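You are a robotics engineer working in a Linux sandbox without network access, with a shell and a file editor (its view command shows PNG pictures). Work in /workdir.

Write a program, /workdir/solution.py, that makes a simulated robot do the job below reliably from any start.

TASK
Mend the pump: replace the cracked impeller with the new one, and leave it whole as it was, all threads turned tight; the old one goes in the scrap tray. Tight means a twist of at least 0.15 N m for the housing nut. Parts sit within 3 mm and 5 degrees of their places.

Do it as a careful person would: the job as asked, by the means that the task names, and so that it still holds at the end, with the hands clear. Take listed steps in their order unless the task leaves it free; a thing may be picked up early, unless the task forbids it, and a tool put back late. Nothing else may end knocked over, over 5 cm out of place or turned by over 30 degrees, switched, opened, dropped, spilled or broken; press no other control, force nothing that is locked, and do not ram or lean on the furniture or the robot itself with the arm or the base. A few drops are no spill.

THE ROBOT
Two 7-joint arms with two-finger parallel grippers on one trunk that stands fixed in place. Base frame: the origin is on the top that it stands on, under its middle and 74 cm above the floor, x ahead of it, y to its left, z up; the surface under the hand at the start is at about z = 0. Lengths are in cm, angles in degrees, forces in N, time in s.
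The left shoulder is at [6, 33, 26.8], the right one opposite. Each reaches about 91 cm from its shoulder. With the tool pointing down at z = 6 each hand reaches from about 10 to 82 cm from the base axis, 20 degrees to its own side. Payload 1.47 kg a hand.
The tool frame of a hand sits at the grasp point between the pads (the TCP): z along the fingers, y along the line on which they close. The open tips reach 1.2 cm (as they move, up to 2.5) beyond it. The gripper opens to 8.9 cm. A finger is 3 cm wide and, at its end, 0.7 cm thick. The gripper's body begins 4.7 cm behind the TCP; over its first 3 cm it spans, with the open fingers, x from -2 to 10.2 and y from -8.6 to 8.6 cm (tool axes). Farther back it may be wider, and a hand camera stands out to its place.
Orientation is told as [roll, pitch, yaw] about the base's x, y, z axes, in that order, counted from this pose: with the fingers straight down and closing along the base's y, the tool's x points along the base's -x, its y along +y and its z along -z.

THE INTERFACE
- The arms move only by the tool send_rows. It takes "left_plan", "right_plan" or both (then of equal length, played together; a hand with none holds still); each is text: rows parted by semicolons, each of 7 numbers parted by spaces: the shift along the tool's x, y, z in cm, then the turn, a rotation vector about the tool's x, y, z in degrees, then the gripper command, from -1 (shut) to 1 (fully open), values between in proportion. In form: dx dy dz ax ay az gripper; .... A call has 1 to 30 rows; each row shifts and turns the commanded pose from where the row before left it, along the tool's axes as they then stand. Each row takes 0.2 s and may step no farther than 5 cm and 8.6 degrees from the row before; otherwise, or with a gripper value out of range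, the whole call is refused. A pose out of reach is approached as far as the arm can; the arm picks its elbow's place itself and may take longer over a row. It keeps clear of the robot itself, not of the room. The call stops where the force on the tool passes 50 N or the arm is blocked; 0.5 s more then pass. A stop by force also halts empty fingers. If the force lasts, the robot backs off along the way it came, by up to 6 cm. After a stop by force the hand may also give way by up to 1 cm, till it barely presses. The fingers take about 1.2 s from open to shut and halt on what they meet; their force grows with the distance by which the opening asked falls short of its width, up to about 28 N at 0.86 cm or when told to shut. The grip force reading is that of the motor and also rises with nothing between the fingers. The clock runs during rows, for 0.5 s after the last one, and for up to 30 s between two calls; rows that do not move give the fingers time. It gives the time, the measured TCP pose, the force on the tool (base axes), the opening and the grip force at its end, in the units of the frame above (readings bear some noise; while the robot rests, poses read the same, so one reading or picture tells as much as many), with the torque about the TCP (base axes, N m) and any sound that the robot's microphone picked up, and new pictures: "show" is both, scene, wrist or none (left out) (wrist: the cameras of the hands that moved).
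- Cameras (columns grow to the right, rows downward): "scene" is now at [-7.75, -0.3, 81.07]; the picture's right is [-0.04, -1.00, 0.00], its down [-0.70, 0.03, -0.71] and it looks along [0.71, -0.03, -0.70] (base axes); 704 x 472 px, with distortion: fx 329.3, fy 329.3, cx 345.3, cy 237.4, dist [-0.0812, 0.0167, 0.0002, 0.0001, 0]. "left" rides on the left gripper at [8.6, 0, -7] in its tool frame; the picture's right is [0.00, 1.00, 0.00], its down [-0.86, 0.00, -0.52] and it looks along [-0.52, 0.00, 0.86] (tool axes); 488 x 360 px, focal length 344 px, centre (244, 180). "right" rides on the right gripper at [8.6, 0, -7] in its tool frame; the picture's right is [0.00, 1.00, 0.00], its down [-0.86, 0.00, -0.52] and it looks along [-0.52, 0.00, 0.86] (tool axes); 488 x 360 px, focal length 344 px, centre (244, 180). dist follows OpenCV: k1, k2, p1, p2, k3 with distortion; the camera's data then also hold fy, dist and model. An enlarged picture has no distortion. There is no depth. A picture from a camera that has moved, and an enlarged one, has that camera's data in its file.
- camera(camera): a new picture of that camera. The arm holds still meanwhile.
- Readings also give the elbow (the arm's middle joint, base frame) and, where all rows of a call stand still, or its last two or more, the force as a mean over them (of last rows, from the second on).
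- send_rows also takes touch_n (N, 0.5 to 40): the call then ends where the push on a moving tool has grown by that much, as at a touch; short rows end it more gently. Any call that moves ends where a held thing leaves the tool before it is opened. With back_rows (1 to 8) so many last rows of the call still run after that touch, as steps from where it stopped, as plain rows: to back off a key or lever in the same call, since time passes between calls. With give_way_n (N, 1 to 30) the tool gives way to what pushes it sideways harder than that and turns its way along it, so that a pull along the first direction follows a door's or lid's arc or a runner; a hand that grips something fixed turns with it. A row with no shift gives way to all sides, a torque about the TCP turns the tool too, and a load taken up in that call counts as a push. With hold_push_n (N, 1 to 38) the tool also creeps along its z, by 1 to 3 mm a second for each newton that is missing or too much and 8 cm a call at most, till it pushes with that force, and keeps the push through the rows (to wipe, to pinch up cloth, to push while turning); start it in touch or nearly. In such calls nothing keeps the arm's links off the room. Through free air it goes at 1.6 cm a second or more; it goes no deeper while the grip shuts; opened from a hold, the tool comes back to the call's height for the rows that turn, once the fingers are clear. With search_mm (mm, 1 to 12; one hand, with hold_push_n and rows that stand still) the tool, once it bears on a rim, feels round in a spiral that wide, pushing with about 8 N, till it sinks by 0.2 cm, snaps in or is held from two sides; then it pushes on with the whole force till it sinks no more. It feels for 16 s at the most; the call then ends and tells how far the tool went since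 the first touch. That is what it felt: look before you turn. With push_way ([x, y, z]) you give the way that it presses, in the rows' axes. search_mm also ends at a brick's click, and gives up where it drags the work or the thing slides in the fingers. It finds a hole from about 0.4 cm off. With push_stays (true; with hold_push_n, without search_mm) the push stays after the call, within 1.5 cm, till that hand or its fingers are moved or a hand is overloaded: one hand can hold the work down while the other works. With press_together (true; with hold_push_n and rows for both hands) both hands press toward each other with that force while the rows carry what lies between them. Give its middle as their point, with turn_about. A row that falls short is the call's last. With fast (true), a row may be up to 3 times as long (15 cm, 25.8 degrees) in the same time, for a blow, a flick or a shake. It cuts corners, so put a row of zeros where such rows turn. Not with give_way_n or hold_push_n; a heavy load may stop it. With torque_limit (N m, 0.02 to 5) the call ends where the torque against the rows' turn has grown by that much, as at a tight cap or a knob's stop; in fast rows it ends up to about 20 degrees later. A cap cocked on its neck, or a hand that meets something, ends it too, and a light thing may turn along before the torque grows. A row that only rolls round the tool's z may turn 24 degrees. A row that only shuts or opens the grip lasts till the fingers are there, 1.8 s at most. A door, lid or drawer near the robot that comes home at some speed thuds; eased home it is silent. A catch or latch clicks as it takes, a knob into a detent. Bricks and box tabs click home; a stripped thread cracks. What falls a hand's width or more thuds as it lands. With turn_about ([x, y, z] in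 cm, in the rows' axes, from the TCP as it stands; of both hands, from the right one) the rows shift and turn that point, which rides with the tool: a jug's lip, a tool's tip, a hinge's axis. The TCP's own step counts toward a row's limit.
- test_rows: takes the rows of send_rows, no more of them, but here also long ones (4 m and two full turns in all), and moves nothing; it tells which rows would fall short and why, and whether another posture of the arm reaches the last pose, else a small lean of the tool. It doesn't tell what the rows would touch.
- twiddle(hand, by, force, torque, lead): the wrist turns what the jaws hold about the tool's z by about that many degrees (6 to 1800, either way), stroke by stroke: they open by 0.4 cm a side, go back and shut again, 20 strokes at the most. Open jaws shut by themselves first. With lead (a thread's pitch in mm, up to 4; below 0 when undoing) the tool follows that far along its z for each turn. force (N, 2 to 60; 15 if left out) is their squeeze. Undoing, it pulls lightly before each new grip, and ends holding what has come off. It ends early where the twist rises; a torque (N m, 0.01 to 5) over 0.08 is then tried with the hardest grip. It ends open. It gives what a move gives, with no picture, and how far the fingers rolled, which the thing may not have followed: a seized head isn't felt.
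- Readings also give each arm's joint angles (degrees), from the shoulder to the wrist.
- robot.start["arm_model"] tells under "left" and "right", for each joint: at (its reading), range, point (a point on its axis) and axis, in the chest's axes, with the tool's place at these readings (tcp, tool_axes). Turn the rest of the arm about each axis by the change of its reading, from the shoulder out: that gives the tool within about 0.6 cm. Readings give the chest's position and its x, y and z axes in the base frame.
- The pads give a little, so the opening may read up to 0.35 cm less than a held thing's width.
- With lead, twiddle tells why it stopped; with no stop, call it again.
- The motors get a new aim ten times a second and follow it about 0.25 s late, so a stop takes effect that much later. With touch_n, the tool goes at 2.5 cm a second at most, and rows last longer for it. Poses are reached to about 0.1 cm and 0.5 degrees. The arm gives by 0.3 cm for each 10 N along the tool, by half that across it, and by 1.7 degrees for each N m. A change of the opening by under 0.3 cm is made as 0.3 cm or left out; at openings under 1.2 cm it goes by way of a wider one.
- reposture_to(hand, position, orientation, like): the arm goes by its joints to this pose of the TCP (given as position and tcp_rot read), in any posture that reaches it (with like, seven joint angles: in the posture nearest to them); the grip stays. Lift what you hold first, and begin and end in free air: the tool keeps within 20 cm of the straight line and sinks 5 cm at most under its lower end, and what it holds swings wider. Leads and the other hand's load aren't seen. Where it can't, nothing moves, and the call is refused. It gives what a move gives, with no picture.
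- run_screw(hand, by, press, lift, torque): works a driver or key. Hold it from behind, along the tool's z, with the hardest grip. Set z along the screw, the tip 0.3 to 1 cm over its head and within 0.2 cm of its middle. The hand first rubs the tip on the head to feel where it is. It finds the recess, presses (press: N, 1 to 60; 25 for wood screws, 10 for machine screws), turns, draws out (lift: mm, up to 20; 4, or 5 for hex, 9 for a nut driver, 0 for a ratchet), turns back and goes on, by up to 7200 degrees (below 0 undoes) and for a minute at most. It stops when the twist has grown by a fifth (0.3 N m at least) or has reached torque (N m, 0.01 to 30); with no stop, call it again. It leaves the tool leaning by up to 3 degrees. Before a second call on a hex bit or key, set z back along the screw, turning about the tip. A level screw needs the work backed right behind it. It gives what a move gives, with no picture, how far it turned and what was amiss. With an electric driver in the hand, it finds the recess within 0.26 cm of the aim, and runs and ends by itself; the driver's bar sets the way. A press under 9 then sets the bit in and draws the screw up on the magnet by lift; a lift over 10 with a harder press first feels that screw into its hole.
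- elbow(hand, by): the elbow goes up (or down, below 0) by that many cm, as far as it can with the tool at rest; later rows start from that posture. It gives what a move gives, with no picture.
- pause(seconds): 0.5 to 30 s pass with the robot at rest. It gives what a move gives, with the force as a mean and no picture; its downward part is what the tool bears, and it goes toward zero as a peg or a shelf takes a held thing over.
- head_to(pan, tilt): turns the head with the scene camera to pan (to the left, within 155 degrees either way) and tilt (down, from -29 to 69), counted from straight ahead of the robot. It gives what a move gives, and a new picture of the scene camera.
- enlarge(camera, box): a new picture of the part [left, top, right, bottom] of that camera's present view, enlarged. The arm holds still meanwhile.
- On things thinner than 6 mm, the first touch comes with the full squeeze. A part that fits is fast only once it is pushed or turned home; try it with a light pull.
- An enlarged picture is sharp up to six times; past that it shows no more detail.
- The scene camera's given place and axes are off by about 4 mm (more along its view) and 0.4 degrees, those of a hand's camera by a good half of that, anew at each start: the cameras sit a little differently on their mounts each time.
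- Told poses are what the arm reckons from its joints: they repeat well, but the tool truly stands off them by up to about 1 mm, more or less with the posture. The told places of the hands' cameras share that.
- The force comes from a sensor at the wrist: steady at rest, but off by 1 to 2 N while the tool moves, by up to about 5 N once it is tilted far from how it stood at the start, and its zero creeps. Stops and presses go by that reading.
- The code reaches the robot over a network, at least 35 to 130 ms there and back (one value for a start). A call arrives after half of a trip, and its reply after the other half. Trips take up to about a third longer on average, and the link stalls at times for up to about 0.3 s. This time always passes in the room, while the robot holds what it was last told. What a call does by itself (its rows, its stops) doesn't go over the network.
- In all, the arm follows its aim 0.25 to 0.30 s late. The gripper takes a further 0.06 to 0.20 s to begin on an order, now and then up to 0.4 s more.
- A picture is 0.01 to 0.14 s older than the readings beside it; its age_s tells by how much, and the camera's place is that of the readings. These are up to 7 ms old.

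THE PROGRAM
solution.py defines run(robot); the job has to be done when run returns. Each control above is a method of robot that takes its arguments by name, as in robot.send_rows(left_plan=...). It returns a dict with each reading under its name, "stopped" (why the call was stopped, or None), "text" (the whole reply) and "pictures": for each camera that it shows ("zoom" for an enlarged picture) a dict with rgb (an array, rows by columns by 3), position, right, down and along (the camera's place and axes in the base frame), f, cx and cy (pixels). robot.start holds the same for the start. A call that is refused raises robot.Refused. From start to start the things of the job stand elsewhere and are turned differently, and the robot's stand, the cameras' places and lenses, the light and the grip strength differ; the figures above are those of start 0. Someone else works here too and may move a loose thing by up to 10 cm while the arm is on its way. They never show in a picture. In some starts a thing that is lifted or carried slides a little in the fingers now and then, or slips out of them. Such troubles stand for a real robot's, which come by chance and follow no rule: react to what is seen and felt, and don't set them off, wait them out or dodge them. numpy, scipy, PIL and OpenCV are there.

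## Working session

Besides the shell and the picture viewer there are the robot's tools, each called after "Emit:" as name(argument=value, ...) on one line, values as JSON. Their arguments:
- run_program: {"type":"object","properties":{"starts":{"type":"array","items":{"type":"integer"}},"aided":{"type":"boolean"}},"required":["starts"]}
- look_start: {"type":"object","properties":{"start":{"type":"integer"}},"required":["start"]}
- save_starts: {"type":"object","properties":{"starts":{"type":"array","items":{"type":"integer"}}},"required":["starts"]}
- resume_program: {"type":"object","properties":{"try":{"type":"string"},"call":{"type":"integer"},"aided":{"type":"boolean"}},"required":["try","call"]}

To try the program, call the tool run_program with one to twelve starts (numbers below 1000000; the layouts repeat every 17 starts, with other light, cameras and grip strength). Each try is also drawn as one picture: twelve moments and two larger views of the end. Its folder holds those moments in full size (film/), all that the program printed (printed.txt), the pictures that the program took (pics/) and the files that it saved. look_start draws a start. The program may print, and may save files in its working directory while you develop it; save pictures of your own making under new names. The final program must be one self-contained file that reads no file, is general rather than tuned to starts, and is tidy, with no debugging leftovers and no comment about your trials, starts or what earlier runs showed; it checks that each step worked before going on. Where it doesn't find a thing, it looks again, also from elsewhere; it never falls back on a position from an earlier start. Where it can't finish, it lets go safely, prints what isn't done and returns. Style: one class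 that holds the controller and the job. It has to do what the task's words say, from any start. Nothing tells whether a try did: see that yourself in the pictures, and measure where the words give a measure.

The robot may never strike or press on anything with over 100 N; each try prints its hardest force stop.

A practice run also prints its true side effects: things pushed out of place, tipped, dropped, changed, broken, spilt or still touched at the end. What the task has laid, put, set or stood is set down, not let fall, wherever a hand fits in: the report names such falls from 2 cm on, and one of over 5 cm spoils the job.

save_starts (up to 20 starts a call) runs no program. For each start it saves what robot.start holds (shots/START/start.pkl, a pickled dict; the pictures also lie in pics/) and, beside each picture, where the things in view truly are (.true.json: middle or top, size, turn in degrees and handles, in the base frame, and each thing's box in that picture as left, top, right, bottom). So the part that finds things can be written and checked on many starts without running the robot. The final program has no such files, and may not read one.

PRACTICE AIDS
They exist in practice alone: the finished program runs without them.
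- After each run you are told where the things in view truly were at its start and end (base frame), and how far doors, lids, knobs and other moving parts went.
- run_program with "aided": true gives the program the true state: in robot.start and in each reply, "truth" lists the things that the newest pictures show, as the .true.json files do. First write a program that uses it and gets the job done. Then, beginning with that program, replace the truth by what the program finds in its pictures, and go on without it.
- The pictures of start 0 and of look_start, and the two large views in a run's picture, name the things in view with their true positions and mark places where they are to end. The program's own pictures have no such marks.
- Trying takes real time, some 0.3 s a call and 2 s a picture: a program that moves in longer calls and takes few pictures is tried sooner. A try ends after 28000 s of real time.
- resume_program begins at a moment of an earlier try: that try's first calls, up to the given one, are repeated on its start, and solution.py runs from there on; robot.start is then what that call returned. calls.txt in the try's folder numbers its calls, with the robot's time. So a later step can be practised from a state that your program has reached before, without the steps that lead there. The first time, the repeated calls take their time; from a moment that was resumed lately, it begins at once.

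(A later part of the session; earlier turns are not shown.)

```bash
cd /workdir && cat src/geo.py src/shapes.py
```

```text
"""Mends the pump: nuts and housing off, impeller swapped, housing and nuts back on.

Lengths are in cm and angles in degrees. A pose, of a hand or of a part, is
[x, y, z, yaw, lean about x, lean about y]; a hand's yaw counts whole turns.
A part's pose is that of the middle of its foot.
"""
from contextlib import suppress
from functools import partial
from itertools import product

import cv2
import numpy as np
from scipy.spatial.transform import Rotation

SIDE = {'left': 1, 'right': -1}
UP = np.array([0., 0., 1.])
FLIP = np.diag([-1., 1., -1.])      # the tool's axes at yaw 0, fingers down
ALL, LEVEL, FLAT = [0, 1, 2, 3, 4, 5], [0, 1, 2, 3], [0, 1, 3]     # the free terms of a fit
TRAVEL, PARKED = 20., 33.           # heights of the TCP: over the kit, over everything
OPEN_PLACE = (32., 0.)              # ahead of the trunk, where either hand can turn freely
TUCKED = [10, -49, -39, 130, -29, 92, 35]       # joint angles of a parked arm that leave the most room
ROLL = 145                          # how far the wrist rolls to either side of its middle
MAP_MIDDLE, MAP_HALF, CELL = (45., 0.), 65., .5
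SEEN, SURE = .72, .93               # shares of confirmed edges: one that will do, one that leaves no doubt
ASKEW, TOPPLED, OVERTURNED = 10, 50, 130        # tilts of a part
ATTEMPTS = 12


# ---------------------------------------------------------------- geometry

def turn(vector):
    return Rotation.from_rotvec(vector, degrees=True).as_matrix()


def heading(angle):
    return np.stack([np.cos(np.radians(angle)), np.sin(np.radians(angle))], -1)


def bearing(vector):
    return np.degrees(np.arctan2(vector[1], vector[0]))


def nearest(angle, to, period=360.):
    """The angle, shifted by whole periods to lie nearest to another."""
    return angle - period * np.round((angle - to) / period)


def apart(a, b):
    return float(np.hypot(a[0] - b[0], a[1] - b[1]))


def pose_at(place, z, yaw=0., lean=(0., 0.)):
    return np.array([place[0], place[1], z, yaw, lean[0], lean[1]], float)


def raised(pose, by):
    return pose + [0, 0, by, 0, 0, 0]


def backed(pose, by):
    """The pose moved along its own upward axis."""
    return pose + np.r_[by * axes(pose)[:, 2], 0, 0, 0]


def axes(pose):
    return turn([pose[4], pose[5], 0]) @ turn([0, 0, pose[3]])


def tilt(pose):
    return float(np.hypot(pose[4], pose[5]))


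def pose_of(place, rotation, yaw_near=0.):
    hinge = np.cross(UP, rotation[:, 2])
    sine = np.linalg.norm(hinge)
    lean = (hinge / sine if sine > 1e-9 else np.array([1., 0, 0])) \
        * np.degrees(np.arctan2(sine, rotation[2, 2]))
    yaw = bearing(turn(lean).T @ rotation[:, 0])
    return pose_at(place, place[2], nearest(yaw, yaw_near), lean)


def compose(a, b):
    """Pose b, given in the frame of pose a, in the frame that a is given in."""
    return pose_of(a[:3] + axes(a) @ b[:3], axes(a) @ axes(b), a[3] + b[3])


def inverse(pose):
    return pose_of(-pose[:3] @ axes(pose), axes(pose).T, -pose[3])


def flipped(pose, height):
    """The pose of a thing of that height, turned upside down in its place."""
    return compose(pose, pose_at((0, 0), height, 0, (180, 0)))


def finger_reach(width):
    """How far the finger tips stand beyond the TCP at this opening."""
    return float(np.interp(width, [0, 2.2, 3.6, 5.3, 6.7, 8.9], [2.47, 2.56, 2.49, 2.27, 1.98, 1.29]))


def shoulder(hand):
    return np.array([6., 33. * SIDE[hand], 26.8])


def tool_frame(arm, angles):
    """The place, from the chest, and the axes of the hand's pose at these joint angles."""
    place, frame = np.array(arm['tcp']), np.array(arm['tool_axes']).T @ FLIP
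    for angle, at, point, axis in list(zip(angles, arm['at'], arm['point'], arm['axis']))[::-1]:
        rotation = turn((angle - at) * np.array(axis))
        place, frame = point + rotation @ (place - point), rotation @ frame
    return place, frame


def middle_yaw(hand, place):
    """The yaw that puts the wrist's roll in the middle of its range at this place."""
    return bearing(place[:2] - shoulder(hand)[:2]) + 180 * SIDE[hand]


def wound(hand, pose):
    """The pose with its yaw brought into the wrist's range."""
    return pose_at(pose, pose[2], nearest(pose[3], middle_yaw(hand, pose)), pose[4:])


def carried_to(hand, pose, place, z):
    """An upright pose at that place with about the same roll of the wrist."""
    roll = np.clip(pose[3] - middle_yaw(hand, pose), -ROLL, ROLL)
    return pose_at(place, z, middle_yaw(hand, place) + roll)


def parking(hand, pose):
    """Where the hand waits, beside the work area."""
    return carried_to(hand, pose, shoulder(hand)[:2] + 30 * heading(50 * SIDE[hand]), PARKED)


def swung(pose, vector, about):
    """The pose turned by a rotation vector about a point."""
    rotation = turn(vector)
    return pose_of(about[:3] + rotation @ (pose[:3] - about[:3]), rotation @ axes(pose), pose[3] + vector[2])


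def leaned(hand, pose, by, about):
    """The pose leaned toward the shoulder, about a point."""
    return swung(pose, [*(-by * heading(middle_yaw(hand, pose) - 90)), 0], about)


def wrist(hand, pose):
    """Where the forearm ends."""
    axis, out = axes(pose)[:, 2], np.r_[-heading(middle_yaw(hand, pose)), 0]
    aside = out - axis * (axis @ out)
    return pose[:3] + 24.7 * axis - 7.6 * aside / np.linalg.norm(aside)


def stretch(hand, pose):
    """How far the wrist lies beyond an easy reach; the arm gives out at about 4."""
    return np.linalg.norm(wrist(hand, pose) - shoulder(hand)) - 60


def strain(hand, pose):
    """How awkward the pose is for the arm: 0 is easy, 10 or more is at its limit."""
    near = 30 - apart(pose, shoulder(hand))
    twist = abs(pose[3] - middle_yaw(hand, pose)) - ROLL
    camera = pose[:3] + axes(pose) @ [-9, 0, 8]
    cramp = 24 - min(apart(camera, post) for post in (*map(shoulder, SIDE), (0, 0)))
    return np.maximum([stretch(hand, pose), near, twist, cramp], 0) ** 2 @ [1 / 2, 1 / 8, 1 / 40, 1 / 16]


def lofted(hand, pose):
    """The pose drawn back to the height for travel, and leaned as far as the arm needs to reach that."""
    rise = max(0, TRAVEL - pose[2])
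    pose = backed(pose, rise / axes(pose)[2, 2]) if tilt(pose) < 45 else raised(pose, rise + 3 * (rise > 0))
    while stretch(hand, pose) > 2 and tilt(pose) < 40:
        pose = leaned(hand, pose, 3, pose[:3])
    return pose


def place_strain(hand, place):
    """How awkward it is for the arm to reach down to the place."""
    return min(strain(hand, pose_at(place, 14, middle_yaw(hand, place) + roll)) for roll in (-90, 0, 90))


def line(start, end, step, degrees=8.3):
    change = end - start
    angle = np.linalg.norm(change[3:]) * (1 + max(0, tilt(start) - 5, tilt(end) - 5) / 200)
    count = int(np.ceil(max(1, np.linalg.norm(change[:3]) / step, angle / degrees)))
    return [start + change * (k + 1) / count for k in range(count)]


def arc(hand, start, end, step):
    """Poses from start to end along a bow round the shoulder."""
    ends = [[apart(pose, shoulder(hand)), bearing(pose[:2] - shoulder(hand)[:2])] for pose in (start, end)]
    swing = np.radians(abs(ends[1][1] - ends[0][1])) * max(ends[0][0], ends[1][0])
    length = np.linalg.norm([swing, ends[1][0] - ends[0][0], end[2] - start[2]])
    count = max(len(line(start, end, step)), int(np.ceil(length / step)))
    return [np.r_[shoulder(hand)[:2] + radius * heading(angle), pose[2:]] for (radius, angle), pose
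            in zip(np.linspace(*ends, count + 1)[1:], np.linspace(start, end, count + 1)[1:])]


def route(hand, start, goal, step):
    """Poses from start to goal that pass over the kit and end slowly."""
    near, poses = backed(goal, .3), [start]
    if apart(start, goal) > 2 or abs(start[3] - goal[3]) > 20:
        up, over = lofted(hand, start), lofted(hand, near)
        poses += line(start, up, step)
        if abs(up[2] - over[2]) > 8:
            low = min(up, over, key=lambda pose: pose[2])
            inward = max(0, apart(low, shoulder(hand)) - 50) * heading(middle_yaw(hand, low))
            poses += arc(hand, up, pose_at(low[:2] + inward, max(up[2], over[2]), low[3]), step)
        poses += arc(hand, poses[-1], over, step)
    return poses[1:] + line(poses[-1], near, step) + [goal, goal]


def thinned(poses, count):
    """No more than that many of the poses: the corners of their path and an even spread."""
    poses = np.array(poses)
    while len(poses) > count:
        steps, skips = (np.linalg.norm((poses[k:] - poses[:-k]) * [1, 1, 1, .3, .3, .3], axis=1) for k in (1, 2))
        poses = np.delete(poses, 1 + np.argmin(steps[1:] + steps[:-1] - .97 * skips), 0)
    return poses


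def rows_text(poses, width):
    """The rows that lead through the poses, from the first on, with this opening."""
    rows = []
    for start, end in zip(poses, poses[1:]):
        tool = axes(start) @ FLIP
        spin = Rotation.from_matrix(tool.T @ axes(end) @ FLIP).as_rotvec(degrees=True)
        rows.append([*((end[:3] - start[:3]) @ tool), *spin, np.clip(width / 4.45 - 1, -1, 1)])
    return ';'.join(' '.join('%.4f' % number for number in row) for row in rows)


def hand_points(width):
    """Points on the underside of the hand, in the frame of its pose."""
    half = width / 2
    finger = [(x, side * y, z) for side in (1, -1) for x, y, z in
              [(x, y, -finger_reach(width)) for x in (-1, 1) for y in (half, half + .8)]
              + [(x, y, z) for x in (-1.5, 1.5) for y, z in ((half + 1.5, 0), (half + 4.2, 3.5))]]
    body = [(x, y, z) for x in (-11, -7, -3, 2) for y in (-4.5, 0, 4.5) for z in (4.7, 9)]
    neck = [(*(5 * heading(angle)), z) for angle in range(0, 360, 60) for z in (11, 16, 21)]
    return np.array(finger + body + neck, float)


def finger_track(width):
    """Points that the finger tips pass as the hand comes in, in the frame of its pose."""
    return np.array(list(product((-1.5, 1.5), np.array([-1, 1]) * (width / 2 + .4), np.arange(-2, 3.5, .4))))


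def extent_of(shape):
    return max(np.abs(outline).max() for outline, _, _ in shape)


def lowest(shape, pose):
    """The height of the shape's lowest point."""
    up = axes(pose)[2]
    return pose[2] + min((outline @ up[:2]).min() + min(bottom * up[2], top * up[2]) for outline, bottom, top in shape)


def gaps(shape, pose, points):
    """About how far each point lies outside the shape; below 0 inside."""
    local = (points - pose[:3]) @ axes(pose)
    return np.min([(local @ normals.T - limits).max(1) for normals, limits in map(faces, shape)], 0)


def faces(prism):
    outline, bottom, top = prism
    side = np.roll(outline, -1, 0) - outline
    normals = side[:, ::-1] * [1, -1] / np.linalg.norm(side, axis=1, keepdims=True)
    return (np.vstack([np.c_[normals, np.zeros(len(side))], UP, -UP]),
            np.r_[(normals * outline).sum(1), top, -bottom])


# ---------------------------------------------------------------- the kit's shapes
# A shape is a list of upright convex prisms (outline, bottom, top); one without height is a mark.

def disc(radius, bottom, top, at=(0, 0)):
    return radius * heading(np.arange(0, 360, 10)) + at, bottom, top


def ring(radius, z, at=(0, 0)):
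    return disc(radius, z + .02, z + .02, at)


def bore(radius, z, at=(0, 0)):
    """The mouth of a hole in an underside."""
    return disc(radius, z - .02, z + .1, at)


def block(x, y, bottom, top, yaw=0.):
    corners = np.array([[x[0], y[0]], [x[1], y[0]], [x[1], y[1]], [x[0], y[1]]])
    return corners @ turn([0, 0, yaw])[:2, :2].T, bottom, top


def flange(corner, bottom, top):
    return np.vstack([stud + corner * heading(bearing(stud) + np.linspace(-60, 60, 9))
                      for stud in STUDS]), bottom, top


def shifted(shape, at, z):
    return [(outline + at, bottom + z, top + z) for outline, bottom, top in shape]


def fingers(width):
    """The fingers in the frame of the hand's pose."""
    sections = (1.2, .9, -finger_reach(width), 1), (1.5, 1.4, -.3, 4), (1.5, 3, 2.8, 6)
    return [block((-half, half), sorted([side * width / 2, side * (width / 2 + thick)]), bottom, top)
            for side in (1, -1) for half, thick, bottom, top in sections]


BOARD_TOP = .9
STUDS = 4.6 * heading(np.array([0., 120., 240.]))
PITCH = .1
# Heights over the pump's foot.
PLATE_TOP, SHAFT_TOP, NUT_SEAT, STUD_TOP = 6.6, 8.6, 9.7, 10.9

# Twists on a nut in N m: it bears on the housing, it is surely tight, it has had enough.
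SNUG, TIGHT, ENOUGH = .11, .2, .25

NUT = [disc(1.1, .7, 1.92), disc(.79, 0, .7), ring(.315, 1.92), bore(.315, 0)]
HOUSING = [disc(3.06, 0, 2.5), flange(.89, 2.5, 3.1), disc(1.09, 3.4, 4.75), ring(1.39, 3.1)] \
    + [ring(.37, 3.1, stud) for stud in STUDS] + [bore(.37, 2.5, stud) for stud in STUDS] + [bore(2.67, 0)]
IMPELLER = [disc(1.3, 0, 2.2), ring(.82, 2.2), ring(.64, 2.19)] \
    + [block((1.2, 2.2), (-.16, .16), 0, 2.2, yaw) for yaw in range(0, 360, 45)] \
    + [disc(.225, 0, 2.2, 2.28 * heading(yaw)) for yaw in range(0, 360, 45)]
BARE_PUMP = [block((-6.5, 6.5), (-8, 8), 0, 2), flange(.89, 5.9, 6.5), disc(2.95, 6.5, PLATE_TOP),
             disc(.58, PLATE_TOP, SHAFT_TOP)] \
    + [disc(.3, 6.5, STUD_TOP - .3, stud) for stud in STUDS] \
    + [disc(.2, STUD_TOP - .3, STUD_TOP, stud) for stud in STUDS]
TRAY = [(np.vstack([corner + 1.2 * heading(yaw + np.linspace(0, 90, 7)) for corner, yaw in
                    (((4.3, 5.3), 0), ((-4.3, 5.3), 90), ((-4.3, -5.3), 180), ((4.3, -5.3), 270))]), 0, 2.8)]

# Where no other thing can be.
PUMP_CORE = [BARE_PUMP[0], disc(3, 0, 6.5)]

# What the hand has to keep clear of.
PUMP_BULK = [BARE_PUMP[0], block((-2.9, 2.9), (-5.7, 5.7), 0, 2.5), block((-1.1, 1.1), (-8, 8), 0, 5.5),
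             flange(1., 0, 11.7)]
TRAY_BULK = [block((-5.5, 5.5), (-6.5, 6.5), 0, .4)] \
    + [block((5.1, 5.5), (-6.5, 6.5), 0, 2.8, yaw) for yaw in (0, 180)] \
    + [block((6.1, 6.5), (-5.5, 5.5), 0, 2.8, yaw) for yaw in (90, 270)]

NUTS = ['first nut', 'second nut', 'third nut']
# period: of the yaw (0: round); weight: in N; grip: the TCP's height over the foot; waist: that of the gripped band;
# width: across that band; bite: how far leaning fingers reach past it; opening: of the fingers as they come;
# tilts: in which it may lie; proof: the share of confirmed edges that it takes to believe in it at a new place.
KINDS = {
    'nut': dict(shape=NUT, bulk=[disc(1.2, 0, 1.9)], radius=1.2, height=1.9, period=0, weight=.35,
                grip=3.1, waist=1.3, width=2.2, bite=.77, opening=4.2, tilts=(0, 64, 90, 180), proof=.85),
    'housing': dict(shape=HOUSING, bulk=[flange(.9, 0, 4.8)], radius=5.5, height=4.8, period=120, weight=2.9,
                    grip=6., waist=4.45, width=2.15, bite=.45, opening=4.4, tilts=(0, 18, 45, 90, 148, 180),
                    proof=.8, overturned=dict(waist=.8, width=6.05, bite=.8, opening=7.4)),
    'impeller': dict(shape=IMPELLER, bulk=[disc(2.5, 0, 2.2)], radius=2.5, height=2.2, period=45, weight=.45,
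                     grip=2.65, waist=1.1, width=4.85, bite=1.7, opening=6., tilts=(0, 18, 45, 90), proof=.88),
    'tray': dict(shape=TRAY, bulk=TRAY_BULK, radius=8.5, height=2.8, period=180, opening=8.9, proof=.55),
    'pump': dict(shape=BARE_PUMP, bulk=PUMP_BULK, radius=8., height=11.6, period=360, opening=8.9),
}


def kind(name, pose=None):
    """What is known of the thing. In some poses it has to be gripped elsewhere."""
    part = KINDS[name.split()[-1]]
    return {**part, **part.get('overturned', {})} if pose is not None and tilt(pose) > OVERTURNED else part


def middle_of(name, pose):
    return backed(pose, kind(name)['height'] / 2)[:3]


def between_fingers(name, hand, pose):
    """Whether a hand of that pose could be holding a part of that pose."""
    axis = np.array([(backed(pose, z) - hand)[:3] for z in np.linspace(.6, kind(name)['height'] - .4, 9)])
    return (abs(axis @ axes(hand) - [0, 0, -1.5]) < [2.2, .7, 1.8]).all(1).any()
```

```bash
cd /workdir && cat src/vision.py; cat dev/shim.py; cat dev/ev.py; cat dev/ed.py; cat dev/lib.py
```

```text
# ---------------------------------------------------------------- seeing
# A view is a dict: a picture with its camera's place ('eye') and axes, and the shapes that
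# stand in the way ('covers', each with its pose).

def view_of(picture, mount=np.zeros(6), covers=()):
    frame = np.column_stack([picture['right'], picture['down'], picture['along']]).astype(float)
    told = dict(picture, eye=np.array(picture['position'], float), frame=frame, covers=list(covers),
                image=cv2.GaussianBlur(np.sqrt(np.float32(picture['rgb']) + 10), (0, 0), .8))
    return remounted(told, mount)


def remounted(view, mount):
    """The view with its camera shifted and turned about its own axes."""
    return dict(view, eye=view['eye'] + view['frame'] @ mount[:3], frame=view['frame'] @ turn(mount[3:]))


def project(view, points):
    local = (np.asarray(points, float) - view['eye']) @ view['frame']
    x, y = np.moveaxis(local[..., :2] / np.maximum(local[..., 2:], .1), -1, 0)
    if view.get('dist') is not None:
        k1, k2, p1, p2, k3 = view['dist']
        r2 = np.minimum(x * x + y * y, 3)
        bulge = 1 + r2 * (k1 + r2 * (k2 + r2 * k3))
        x, y = (x * bulge + 2 * p1 * x * y + p2 * (r2 + 2 * x * x),
                y * bulge + 2 * p2 * x * y + p1 * (r2 + 2 * y * y))
    return np.stack([view['cx'] + view['f'] * x, view['cy'] + view.get('fy', view['f']) * y], -1)


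def in_frame(view, pixels, margin=3):
    size = np.array(view['rgb'].shape[1::-1])
    return ((pixels > margin) & (pixels < size - margin)).all(-1)


def sample(image, pixels):
    return cv2.remap(image, np.float32(pixels - .5), None, cv2.INTER_LINEAR, borderMode=cv2.BORDER_REPLICATE)


def ground(centre, z, half, cell):
    """A square grid of points at height z, indexed [x, y]."""
    steps = np.arange(-round(half / cell), round(half / cell) + 1) * cell
    x, y = np.meshgrid(centre[0] + steps, centre[1] + steps, indexing='ij')
    return np.stack([x, y, np.full_like(x, z)], -1)


def blocked(prism, points, eye):
    """Which of the points the prism hides from the eye."""
    normals, limits = faces(prism)
    room, rate = limits - points @ normals.T, (eye - points) @ normals.T + 1e-12
    enter = np.where(rate < 0, room / rate, 0).max(1)
    leave = np.where(rate > 0, room / rate, 1).min(1)
    return np.maximum(enter, 0) < leave


def hidden(view, points):
    """Which of the points lie behind the view's covers."""
    behind = np.zeros(len(points), bool)
    for cover, at in view['covers']:
        for prism in cover:
            behind |= blocked(prism, (points - at[:3]) @ axes(at), (view['eye'] - at[:3]) @ axes(at))
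    return behind


def seen_edges(view, shape, pose, gap=.15):
    """Points on the edges that the view shows of the shape, and their directions, in its frame."""
    rotation = axes(pose)
    eye = (view['eye'] - pose[:3]) @ rotation
    found = []
    for owner, (outline, bottom, top) in enumerate(shape):
        side = np.roll(outline, -1, 0) - outline
        length = np.linalg.norm(side, axis=1)
        facing = (side[:, ::-1] * [1, -1] * (eye[:2] - outline)).sum(1) > 0
        ends = np.cumsum(length)
        along = np.arange(gap / 2, ends[-1], gap)
        k = np.searchsorted(ends, along)
        way = side[k] / length[k, None]
        place = outline[k] + way * (along - ends[k] + length[k])[:, None]
        rims = [(top - .01, eye[2] > top), (bottom + .01, eye[2] < bottom)]
        for z, in_sight in rims if top > bottom else rims[:1]:
            found += [[*p, z, *w, 0, owner] for p, w, front in zip(place, way, facing[k])
                      if in_sight or front and top > bottom]
        found += [[*corner, z, 0, 0, 1, owner] for corner in outline[facing != np.roll(facing, 1)]
                  for z in np.arange(bottom + gap, top - gap / 2, gap)]
    found = np.array(found)
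    points, world = found[:, :3], found[:, :3] @ rotation.T + pose[:3]
    keep = in_frame(view, project(view, world)) & ~hidden(view, world)
    for owner, prism in enumerate(shape):
        if prism[2] > prism[1]:
            keep &= ~blocked(prism, points, eye) | (found[:, 6] == owner)
    return points[keep], found[keep, 3:6]


def best_matches(view, shape, poses, radius, cell=.08, count=1):
    """Slides each of the poses over the level within the radius; gives the best (score, pose) pairs."""
    size = extent_of(shape) + 3
    level = np.mean([p[2] + max(prism[2] for prism in shape) * axes(p)[2, 2] * .8 for p in poses])
    grid = ground(poses[0], level, radius + size, cell)
    pixels = project(view, grid)
    scale = cell * view['f'] / np.linalg.norm(view['eye'] - poses[0][:3])
    flat = sample(cv2.GaussianBlur(view['image'], (0, 0), .4 * scale), pixels)
    gx, gy = cv2.Sobel(flat, -1, 0, 1, scale=1 / 8), cv2.Sobel(flat, -1, 1, 0, scale=1 / 8)
    field = np.dstack([(gx * gx - gy * gy).sum(2), 2 * (gx * gy).sum(2)])
    field *= (in_frame(view, pixels) / ((gx * gx + gy * gy).sum(2) + .1))[..., None]
    field = cv2.GaussianBlur(np.float32(field), (0, 0), .8)
    n = round(size / cell)
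    offsets = ground((0, 0), 0, (len(grid) // 2 - n) * cell, cell)
    matches = []
    for pose in poses:
        points, ways = seen_edges(view, shape, pose, 2 * cell)
        if len(points) < 10:
            continue
        rays = np.stack([points, points + .01 * ways]) @ axes(pose).T + pose[:3] - view['eye']
        start, end = (view['eye'] + rays * ((level - view['eye'][2]) / rays[..., 2:]))[..., :2]
        cells = np.round((start - poses[0][:2]) / cell).astype(int)
        inside = (np.abs(cells) <= n).all(1)
        template = np.zeros((2 * n + 1, 2 * n + 1, 2), np.float32)
        np.add.at(template, tuple(cells[inside].T + n),
                  -heading(2 * bearing((end - start)[inside].T)) / len(points))
        score = cv2.matchTemplate(field, template, cv2.TM_CCORR)
        score[np.linalg.norm(offsets, axis=2) > radius] = -1
        for _ in range(count):
            peak = np.unravel_index(score.argmax(), score.shape)
            matches.append((float(score[peak]), pose + [*offsets[peak], 0, 0, 0]))
            score[np.linalg.norm(offsets - offsets[peak], axis=2) < 1] = -1
    return sorted(matches, key=lambda match: -match[0])


def edge_marks(view, shape, pose, reach):
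    """Pairs the shape's edge points with the picture's edges that lie within reach of them."""
    points, ways = seen_edges(view, shape, pose)
    if len(points) < 12:
        return None
    world = points @ axes(pose).T + pose[:3]
    pixels = project(view, world)
    along = project(view, world + .01 * ways @ axes(pose).T) - pixels
    along /= np.linalg.norm(along, axis=1, keepdims=True) + 1e-12
    across = along[:, ::-1] * [1, -1]
    scale = view['f'] / ((world - view['eye']) @ view['frame'][:, 2])
    span = max(2.5, reach * scale.mean())
    steps = np.arange(-np.ceil(span) - 1, np.ceil(span) + 1.1, .5)
    line = pixels[:, None] + steps[:, None] * across[:, None]
    profile = sum(sample(view['image'], line + k * along[:, None]) for k in (-1, 0, 1)) / 3
    slope = np.linalg.norm(np.gradient(profile, .5, axis=1), axis=2)
    before, middle, after = slope[:, :-2], slope[:, 1:-1], slope[:, 2:]
    peak = (middle >= before) & (middle > after) & (middle > .15)
    merit = peak * middle / (middle + .6) * np.exp(-(steps[1:-1] / span) ** 2)
    at = np.arange(len(points)), merit.argmax(1)
    bend = np.minimum(before[at] - 2 * middle[at] + after[at], -1e-6)
    offset = steps[1:-1][at[1]] + np.clip((before[at] - after[at]) / bend / 4, -.25, .25)
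    weight = peak[at] * middle[at] / (middle[at] + .4)
    return points, pixels + offset[:, None] * across, across / scale[:, None], weight


def fit(views, shape, pose, free, reaches=(.3, .15, .08, .05), calibrate=False):
    """Draws the shape onto the edges in the views, by the free terms of its pose and, on request,
    the camera's mount. Gives the pose, the share of its edges that are confirmed, and the mount."""
    pose, mount = np.array(pose, float), np.zeros(6)

    def unpack(change):
        step = np.zeros(6)
        step[free] = change[:len(free)]
        rotation = turn(step[[4, 5, 3]]) @ axes(pose)
        return (pose_of(pose[:3] + step[:3], rotation, pose[3]),
                mount + change[len(free):] if calibrate else mount)

    def misses(at, on):
        rotation = axes(at)
        return np.concatenate([
            ((project(remounted(view, on), points @ rotation.T + at[:3]) - pixels) * across).sum(1)
            for view, (points, pixels, across, _) in zip(views, marks)])

    size = len(free) + 6 * calibrate
    stiffness = np.r_[np.full(len(free), 1e-4), np.full(6 * calibrate, .3)]
    for reach in reaches:
        marks = [edge_marks(remounted(view, mount), shape, pose, reach) for view in views]
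        if any(mark is None for mark in marks):
            return pose, 0., mount
        weight = np.concatenate([mark[3] for mark in marks])
        miss, change = misses(pose, mount), np.zeros(size)
        slopes = np.column_stack([(misses(*unpack(step)) - miss) * 100 for step in np.eye(size) / 100])
        pull = stiffness * np.r_[np.zeros(len(free)), mount][:size]
        for spread in reach * np.array([1, .5, .3, .3, .3]):
            trust = weight / (1 + ((miss + slopes @ change) / spread) ** 2)
            change = -np.linalg.solve(slopes.T * trust @ slopes + np.diag(stiffness),
                                      slopes.T @ (trust * miss) + pull)
        pose, mount = unpack(change)
    confirmed = (np.abs(misses(pose, mount)) < .06) & (weight > 0)
    return pose, float(confirmed.sum() / max(len(confirmed), 35 * extent_of(shape))), mount


def colours(view, grid):
    """Hue (degrees), saturation and value at the grid's points; the value is 0 outside the picture."""
    pixels = project(view, grid)
    rgb = sample(np.float32(view['rgb']), pixels) * in_frame(view, pixels)[..., None]
    return np.moveaxis(cv2.cvtColor(np.float32(rgb / 255), cv2.COLOR_RGB2HSV), 2, 0)


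def coloured(name, hue, saturation, value, mirroring=False):
    """Where a thing of that name could be, by its colour; a nut's or the tray's gloss may be mirroring the room."""
    if name == 'board':
        return (hue > 85) & (hue < 185) & (saturation > .07) & (value > .12)
    if name == 'tray':
        return ((hue < 13) | (hue > 340)) & (saturation > (.25 if mirroring else .45)) & (value > .2)
    if name == 'new impeller':
        return (hue > 200) & (hue < 250) & (saturation > .3) & (value > .1)
    if name == 'old impeller':
        return (value > 0) & (value < .36) & (saturation < .6)
    if name in NUTS:
        return (value > .15) & (saturation < (.55 if mirroring else .38))
    return (hue > 13) & (hue < 50) & (saturation > .35)


def morphed(mask, how, cells):
    kernel = cv2.getStructuringElement(cv2.MORPH_ELLIPSE, (cells, cells))
    return cv2.morphologyEx(np.uint8(mask), how, kernel) > 0


def patches(mask):
    """The mask's connected patches, the largest first."""
    count, labels, stats, _ = cv2.connectedComponentsWithStats(np.uint8(mask))
    return [labels == k + 1 for k in np.argsort(-stats[1:, cv2.CC_STAT_AREA])[:40]]


def hull(mask):
    outline = cv2.convexHull(cv2.findNonZero(np.uint8(mask)))
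    return cv2.fillConvexPoly(np.zeros(mask.shape, np.uint8), outline, 1) > 0


def room_within(mask):
    return cv2.distanceTransform(np.uint8(mask), cv2.DIST_L2, 5) * CELL




# ================= development shim (not part of the final program)
import pickle, traceback, os, time, sys
np.set_printoptions(precision=2, suppress=True, linewidth=200)
_log = open('log.txt', 'w'); _n = [0]; _pic = [0]; _seen = set()
def L(*a):
    _log.write(' '.join(str(np.round(x, 3)) if isinstance(x, (float, np.floating)) else str(x) for x in a) + '\n'); _log.flush()
class Spy:
    def __init__(s, robot): s.r = robot; s.start = robot.start; s.Refused = robot.Refused; s.m = None; s.truth = robot.start.get('truth')
    def __getattr__(s, name):
        def f(**k):
            r = getattr(s.r, name)(**k); _n[0] += 1
            if r.get('truth') and name in ('enlarge', 'camera'):
                t = r['truth']; t = t['things'] if isinstance(t, dict) else t
                now = ['%s %s t%s y%s' % (x['name'], x['centre'], x.get('tilt'), x.get('yaw')) for x in t if 'centre' in x]
                new = [x for x in now if x not in _seen]; _seen.update(new)
                if new: L('    TRUTH', '; '.join(new))
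            if name in ('enlarge', 'camera'): return r
            h = k.get('hand') or ('left' if 'left_plan' in k else 'right')
            skip = ('left_', 'right_', 'chest', 'head', 'clock', 'right joints', 'left joints', 'stops so far')
            extra = [l.replace('the force on the tool changed by as much as was asked; the commanded pose now lies on the row', 'TOUCH|').split('|')[0][:200] for l in r['text'].split('\n') if l and not l.startswith(skip)]
            if name == 'test_rows':
                if 'short' in r['text']: L('   test', extra)
                return r
            o = {a: b for a, b in k.items() if 'plan' not in a and a != 'hand'}
            L('  ', _n[0], name[:4], r['clock'], h[0], r[h+'_position'], r[h+'_tcp_rot'], 'F', r[h+'_wrist_force'], 'Tz', r[h+'_wrist_torque'][2], 'w', r[h+'_width'], 'j', np.round(r[h+'_joint angles']).astype(int), ('foot %.2f' % (compose(pose_of(np.array(r[h+'_position']), Rotation.from_euler('xyz', r[h+'_tcp_rot'], degrees=True).as_matrix()), s.m.grasp)[2] - s.m.seat_pose(s.m.held)[2])) if s.m and s.m.held else '', o or '', extra or '')
            return r
        return f
def _wrap(name, show=False):
    f = getattr(PumpMender, name)
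    def g(self, *a, **k):
        L('>', name, *[x for x in a if isinstance(x, (str, float, int))])
        r = f(self, *a, **k)
        if name == 'see_held': L('    grasp', self.grasp)
        if name == 'calibrate': L('    mount', self.mount[self.hand])
        if name == 'foot_height': L('    foot', float(r))
        if name == 'choose': L('    goal', r, 'cost', float(self.cost(r, a[1])) if r is not None else '')
        if name in ('roll_range', 'feel_twist', 'see_fitted'): L('    ->', name, np.array(r))
        return r
    setattr(PumpMender, name, g)
for _name in vars(PumpMender).copy():
    if _name in 'see_held calibrate choose put_on see_pump find pick_up set_down let_go survey roll_range feel_twist ease see_fitted look_round inspect check_seated press_home run_down unscrew pull_off draw_out tuck'.split() + WATCH: _wrap(_name)
_match = PumpMender.match
def _m(self, view, name, guesses, radius, *a, **k):
    t = time.time(); pose, q = _match(self, view, name, guesses, radius, *a, **k); guess = guesses[0]
    _pic[0] += 1
    L('    match', _pic[0], name, 'r', radius, pose, 'q %.2f' % q, 'moved', pose[:3]-guess[:3], '%.1fs' % (time.time()-t), 'n', len(guesses))
    keep = {a: b for a, b in view.items() if a not in ('image', 'rgb')}
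    keep['jpg'] = cv2.imencode('.jpg', view['rgb'], [1, 97])[1]
    with open('fits.pkl', 'ab') as f: pickle.dump(dict(n=_pic[0], view=keep, name=name, shape=self.shape_of(name), guess=guess, pose=pose, q=q, radius=radius, grasp=self.grasp, held=self.held, lying=dict(self.lying), fitted=set(self.fitted), count=len(guesses), hand=self.measured(self.hand) if self.hand else None), f)
    return pose, q
PumpMender.match = _m
def _save(m, k):
    d = {a: b for a, b in vars(m).items() if a not in ('robot', 'state', 'scene', 'grid')}
    d['lens'] = {h: ({a: b for a, b in v.items() if a not in ('image', 'rgb')}, p) for h, (v, p) in m.lens.items()}
    for a in ('board_room', 'free_room'):
        if d[a] is not None: d[a] = np.packbits(d[a] > 0)
    pickle.dump(d, open('ck%02d.pkl' % k, 'wb'))
def run(robot):
    spy = Spy(robot)
    if RESUME:
        import base64, zlib
        m = PumpMender.__new__(PumpMender); vars(m).update(pickle.loads(zlib.decompress(base64.b64decode(RESUME))))
        m.robot, m.state, m.grid, m.scene = spy, dict(robot.start), ground(MAP_MIDDLE, BOARD_TOP, MAP_HALF, CELL), None
        for v, _ in m.lens.values(): v['rgb'] = np.zeros((360, 488, 3), np.uint8)
        n = len(m.grid)
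        for a in ('board_room', 'free_room'): k = np.unpackbits(getattr(m, a))[:n*n].reshape(n, n) > 0; setattr(m, a, room_within(k) - room_within(~k) * (a == 'board_room'))
    else:
        m = PumpMender(spy)
    spy.m = m; vars(m).setdefault('snags', []); vars(m).setdefault('failures', 0)
    try:
        DRIVE(m)
    except Exception as e:
        L('EXC', traceback.format_exc()); print('EXC', repr(e), traceback.format_exc()[-300:] if not isinstance(e, (RuntimeError, LookupError)) or isinstance(e, (KeyError, IndexError)) else '')
    print('end', m.state['clock'])
_print = print
def print(*a):
    _print(*a); L('PRINT', *a)
    e = sys.exc_info()[1]
    if isinstance(e, (KeyError, IndexError)): _print(traceback.format_exc()[-500:])
def DRIVE(m):
    for k, step in enumerate(m.steps()):
        if k < FIRST: continue
        if k > LAST: break
        L('== step', k, step[0], 'call', _n[0], 'clock', m.state['clock']); _save(m, k)
        if not m.attempt(*step): print('GAVE UP', k); break
import sys, re, numpy as np
# unusual events: shifts in the fingers, things found elsewhere, weak matches, stops
for d in sys.argv[1:]:
    out = []; prev = ''; step = ''; call = ''
    for l in open(d + '/log.txt'):
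        if l.startswith('== step'): step = l.split()[2]
        m = re.match(r'\s+(\d+) send', l)
        if m: call = m[1]
        m = re.match(r'\s+match (\d+) (.*?) r (\S+) \[(.*?)\] q (\S+) moved \[(.*?)\]', l)
        if m:
            mv = np.array(m[6].split(), float); q = float(m[5]); p = np.array(m[4].split(), float)
            if prev.startswith('> see_held') and (np.linalg.norm(mv) > .3 or q < .8): out.append('s%s c%s #%s held %s %s q%.2f lean %s' % (step, call, m[1], m[2], mv, q, p[4:].round()))
            elif int(step) > 0 and not prev.startswith('> see_held') and (np.hypot(*mv[:2]) > .7 or q < .72): out.append('s%s c%s #%s %s r%s %s q%.2f' % (step, call, m[1], m[2], m[3], mv[:2].round(1), q))
        if l.startswith('PRINT') and 'end' not in l[:10]: out.append('s%s c%s %s' % (step, call, l[6:].strip().split(': ')[-1]))
        if ' send ' in l and re.search(r"\['(?!stopped in row \d+ \(\w+ hand\): (TOUCH|the torque))(?!the \w+ tool went)", l): out.append('s%s c%s %s' % (step, call, l[l.rindex("['"):].strip()[:90]))
        if not l.startswith('    TRUTH'): prev = l
    seen = []; [seen.append(o) for o in out if o not in seen]
    print(d.split('/')[-1], ' | '.join(seen[:14]))
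def sub(path, a, b):
    path = '/workdir/src/%s.py' % path
    s = open(path).read(); assert s.count(a) == 1, (path, a, s.count(a)); open(path, 'w').write(s.replace(a, b))
def method(name, text, path='job'):
    """Replaces the def of that name (up to the next def, comment rule or class end)."""
    import re
    path = '/workdir/src/%s.py' % path
    s = open(path).read()
    m = re.search(r'^( *)def %s\(.*?(?=\n+(?:\1def |\1@|\1# ----|def |# ----|[A-Z_]+[ ,].*=)|\n*\Z)' % name, s, re.S | re.M)
    assert m, name
    open(path, 'w').write(s[:m.start()] + text.strip('\n') + s[m.end():] if text else s[:m.start()] + s[m.end():].lstrip('\n'))
import json, glob, time, sys, os
from PIL import Image
for _f in ('geo', 'shapes', 'vision'):
    exec(compile(open(f'/workdir/src/{_f}.py').read(), f'/workdir/src/{_f}.py', 'exec'))
np.set_printoptions(precision=3, suppress=True, linewidth=160)
def load(path):
    c = json.load(open(path.replace('.png', '.json')))
    c['rgb'] = np.array(Image.open(path).convert('RGB'))
    return c
def draw(view, shape, pose, k=2, img=None, colour=(255, 0, 255)):
    im = cv2.resize(view['rgb'], None, fx=k, fy=k, interpolation=cv2.INTER_CUBIC) if img is None else img
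    p, _ = seen_edges(view, shape, pose)
    for u, v in project(view, p @ axes(pose).T + pose[:3]) * k:
        cv2.circle(im, (int((u-.5)*8), int((v-.5)*8)), 7, colour, -1, cv2.LINE_AA, 3)
    return im
def sheet(ims, cols, out='/tmp/m.png'):
    h = max(i.shape[0] for i in ims); w = max(i.shape[1] for i in ims)
    S = np.zeros((h*((len(ims)+cols-1)//cols), w*cols, 3), np.uint8)
    for n, i in enumerate(ims): S[h*(n//cols):h*(n//cols)+i.shape[0], w*(n % cols):w*(n % cols)+i.shape[1]] = i
    Image.fromarray(S).save(out)
def audit(cases, names=None):
    """cases: (view, shape, pose). Per prism and rim: radial and height offsets of the picture's edges."""
    acc = {}
    for v, S, p in cases:
        m = edge_marks(v, S, p, .12)
        if m is None: continue
        pts, px, ac, w = m
        R = axes(p); f = lambda q: ((project(v, q @ R.T + p[:3]) - px)*ac).sum(1)
        r0 = f(pts)
        for k, (o, b, t) in enumerate(S):
            side = np.roll(o, -1, 0)-o; L = np.linalg.norm(side, axis=1); n = side[:, ::-1]*[1, -1]/L[:, None]
            d = pts[:, :2] @ n.T - (n*o).sum(1); on = np.abs(d.max(1)) < 1e-4
            N = np.c_[n[d.argmax(1)], np.zeros(len(pts))]
            for tag, sel in (('top', np.abs(pts[:, 2]-t+.01) < 1e-4), ('bot', (np.abs(pts[:, 2]-b-.01) < 1e-4) & (t > b)), ('sil', (pts[:, 2] > b+.02) & (pts[:, 2] < t-.02))):
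                i = on & sel
                if i.any(): acc.setdefault((names[k] if names else k, tag), []).append(np.c_[r0, (f(pts+.01*N)-r0)*100, (f(pts+[0, 0, .01])-r0)*100, w][i])
    for key, a in acc.items():
        a = np.vstack(a); x = np.zeros(2)
        for _ in range(10):
            w = a[:, 3]/(1+((a[:, 0]+a[:, 1:3] @ x)/.03)**2)
            x = -np.linalg.solve(a[:, 1:3].T*w @ a[:, 1:3]+np.eye(2)*.05, a[:, 1:3].T @ (w*a[:, 0]))
        print(key, len(a), 'dr %.3f dz %.3f' % tuple(x), 'inl %.2f w %.2f' % (np.mean((np.abs(a[:, 0]+a[:, 1:3] @ x) < .04) & (a[:, 3] > 0)), a[:, 3].mean()))
import pickle
def fits(path):
    out = []
    with open(path + '/fits.pkl', 'rb') as f:
        while True:
            try: d = pickle.load(f)
            except EOFError: return out
            v = d['view']; v['rgb'] = cv2.imdecode(v['jpg'], 1)
            v['image'] = cv2.GaussianBlur(np.sqrt(np.float32(v['rgb']) + 10), (0, 0), .8)
            out.append(d)
exec(compile(open('/workdir/src/job.py').read(), '/workdir/src/job.py', 'exec'))
def checkpoint(path):
    m = PumpMender.__new__(PumpMender); vars(m).update(pickle.load(open(path, 'rb')))
    m.failures = 0; m.grid = ground(MAP_MIDDLE, BOARD_TOP, MAP_HALF, CELL); n = len(m.grid)
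    for a in ('board_room', 'free_room'): k = np.unpackbits(getattr(m, a))[:n*n].reshape(n, n) > 0; setattr(m, a, room_within(k) - room_within(~k) * (a == 'board_room'))
    return m
def mapof(m, spots=(), k=3):
    im = np.zeros((*m.free_room.shape, 3), np.uint8); im[m.free_room > 0] = (150, 120, 80); im[m.board_room > 0] = (60, 110, 80)
    im = cv2.resize(im[::-1, ::-1], None, fx=k, fy=k, interpolation=cv2.INTER_NEAREST)
    P = lambda p: (int((m.grid[-1, -1, 1] - p[1]) / CELL * k), int((m.grid[-1, -1, 0] - p[0]) / CELL * k))
    for n, p in m.lying.items(): cv2.circle(im, P(p), int(kind(n)['radius'] / CELL * k), (255, 255, 255), 1)
    for h in SIDE: cv2.circle(im, P(shoulder(h)), int(8 / CELL * k), (200, 200, 255), 2)
    for i, p in enumerate(spots): cv2.putText(im, str(i), P(p), 0, .4, (255, 255, 0))
    return im[120:, 100:-100]
```

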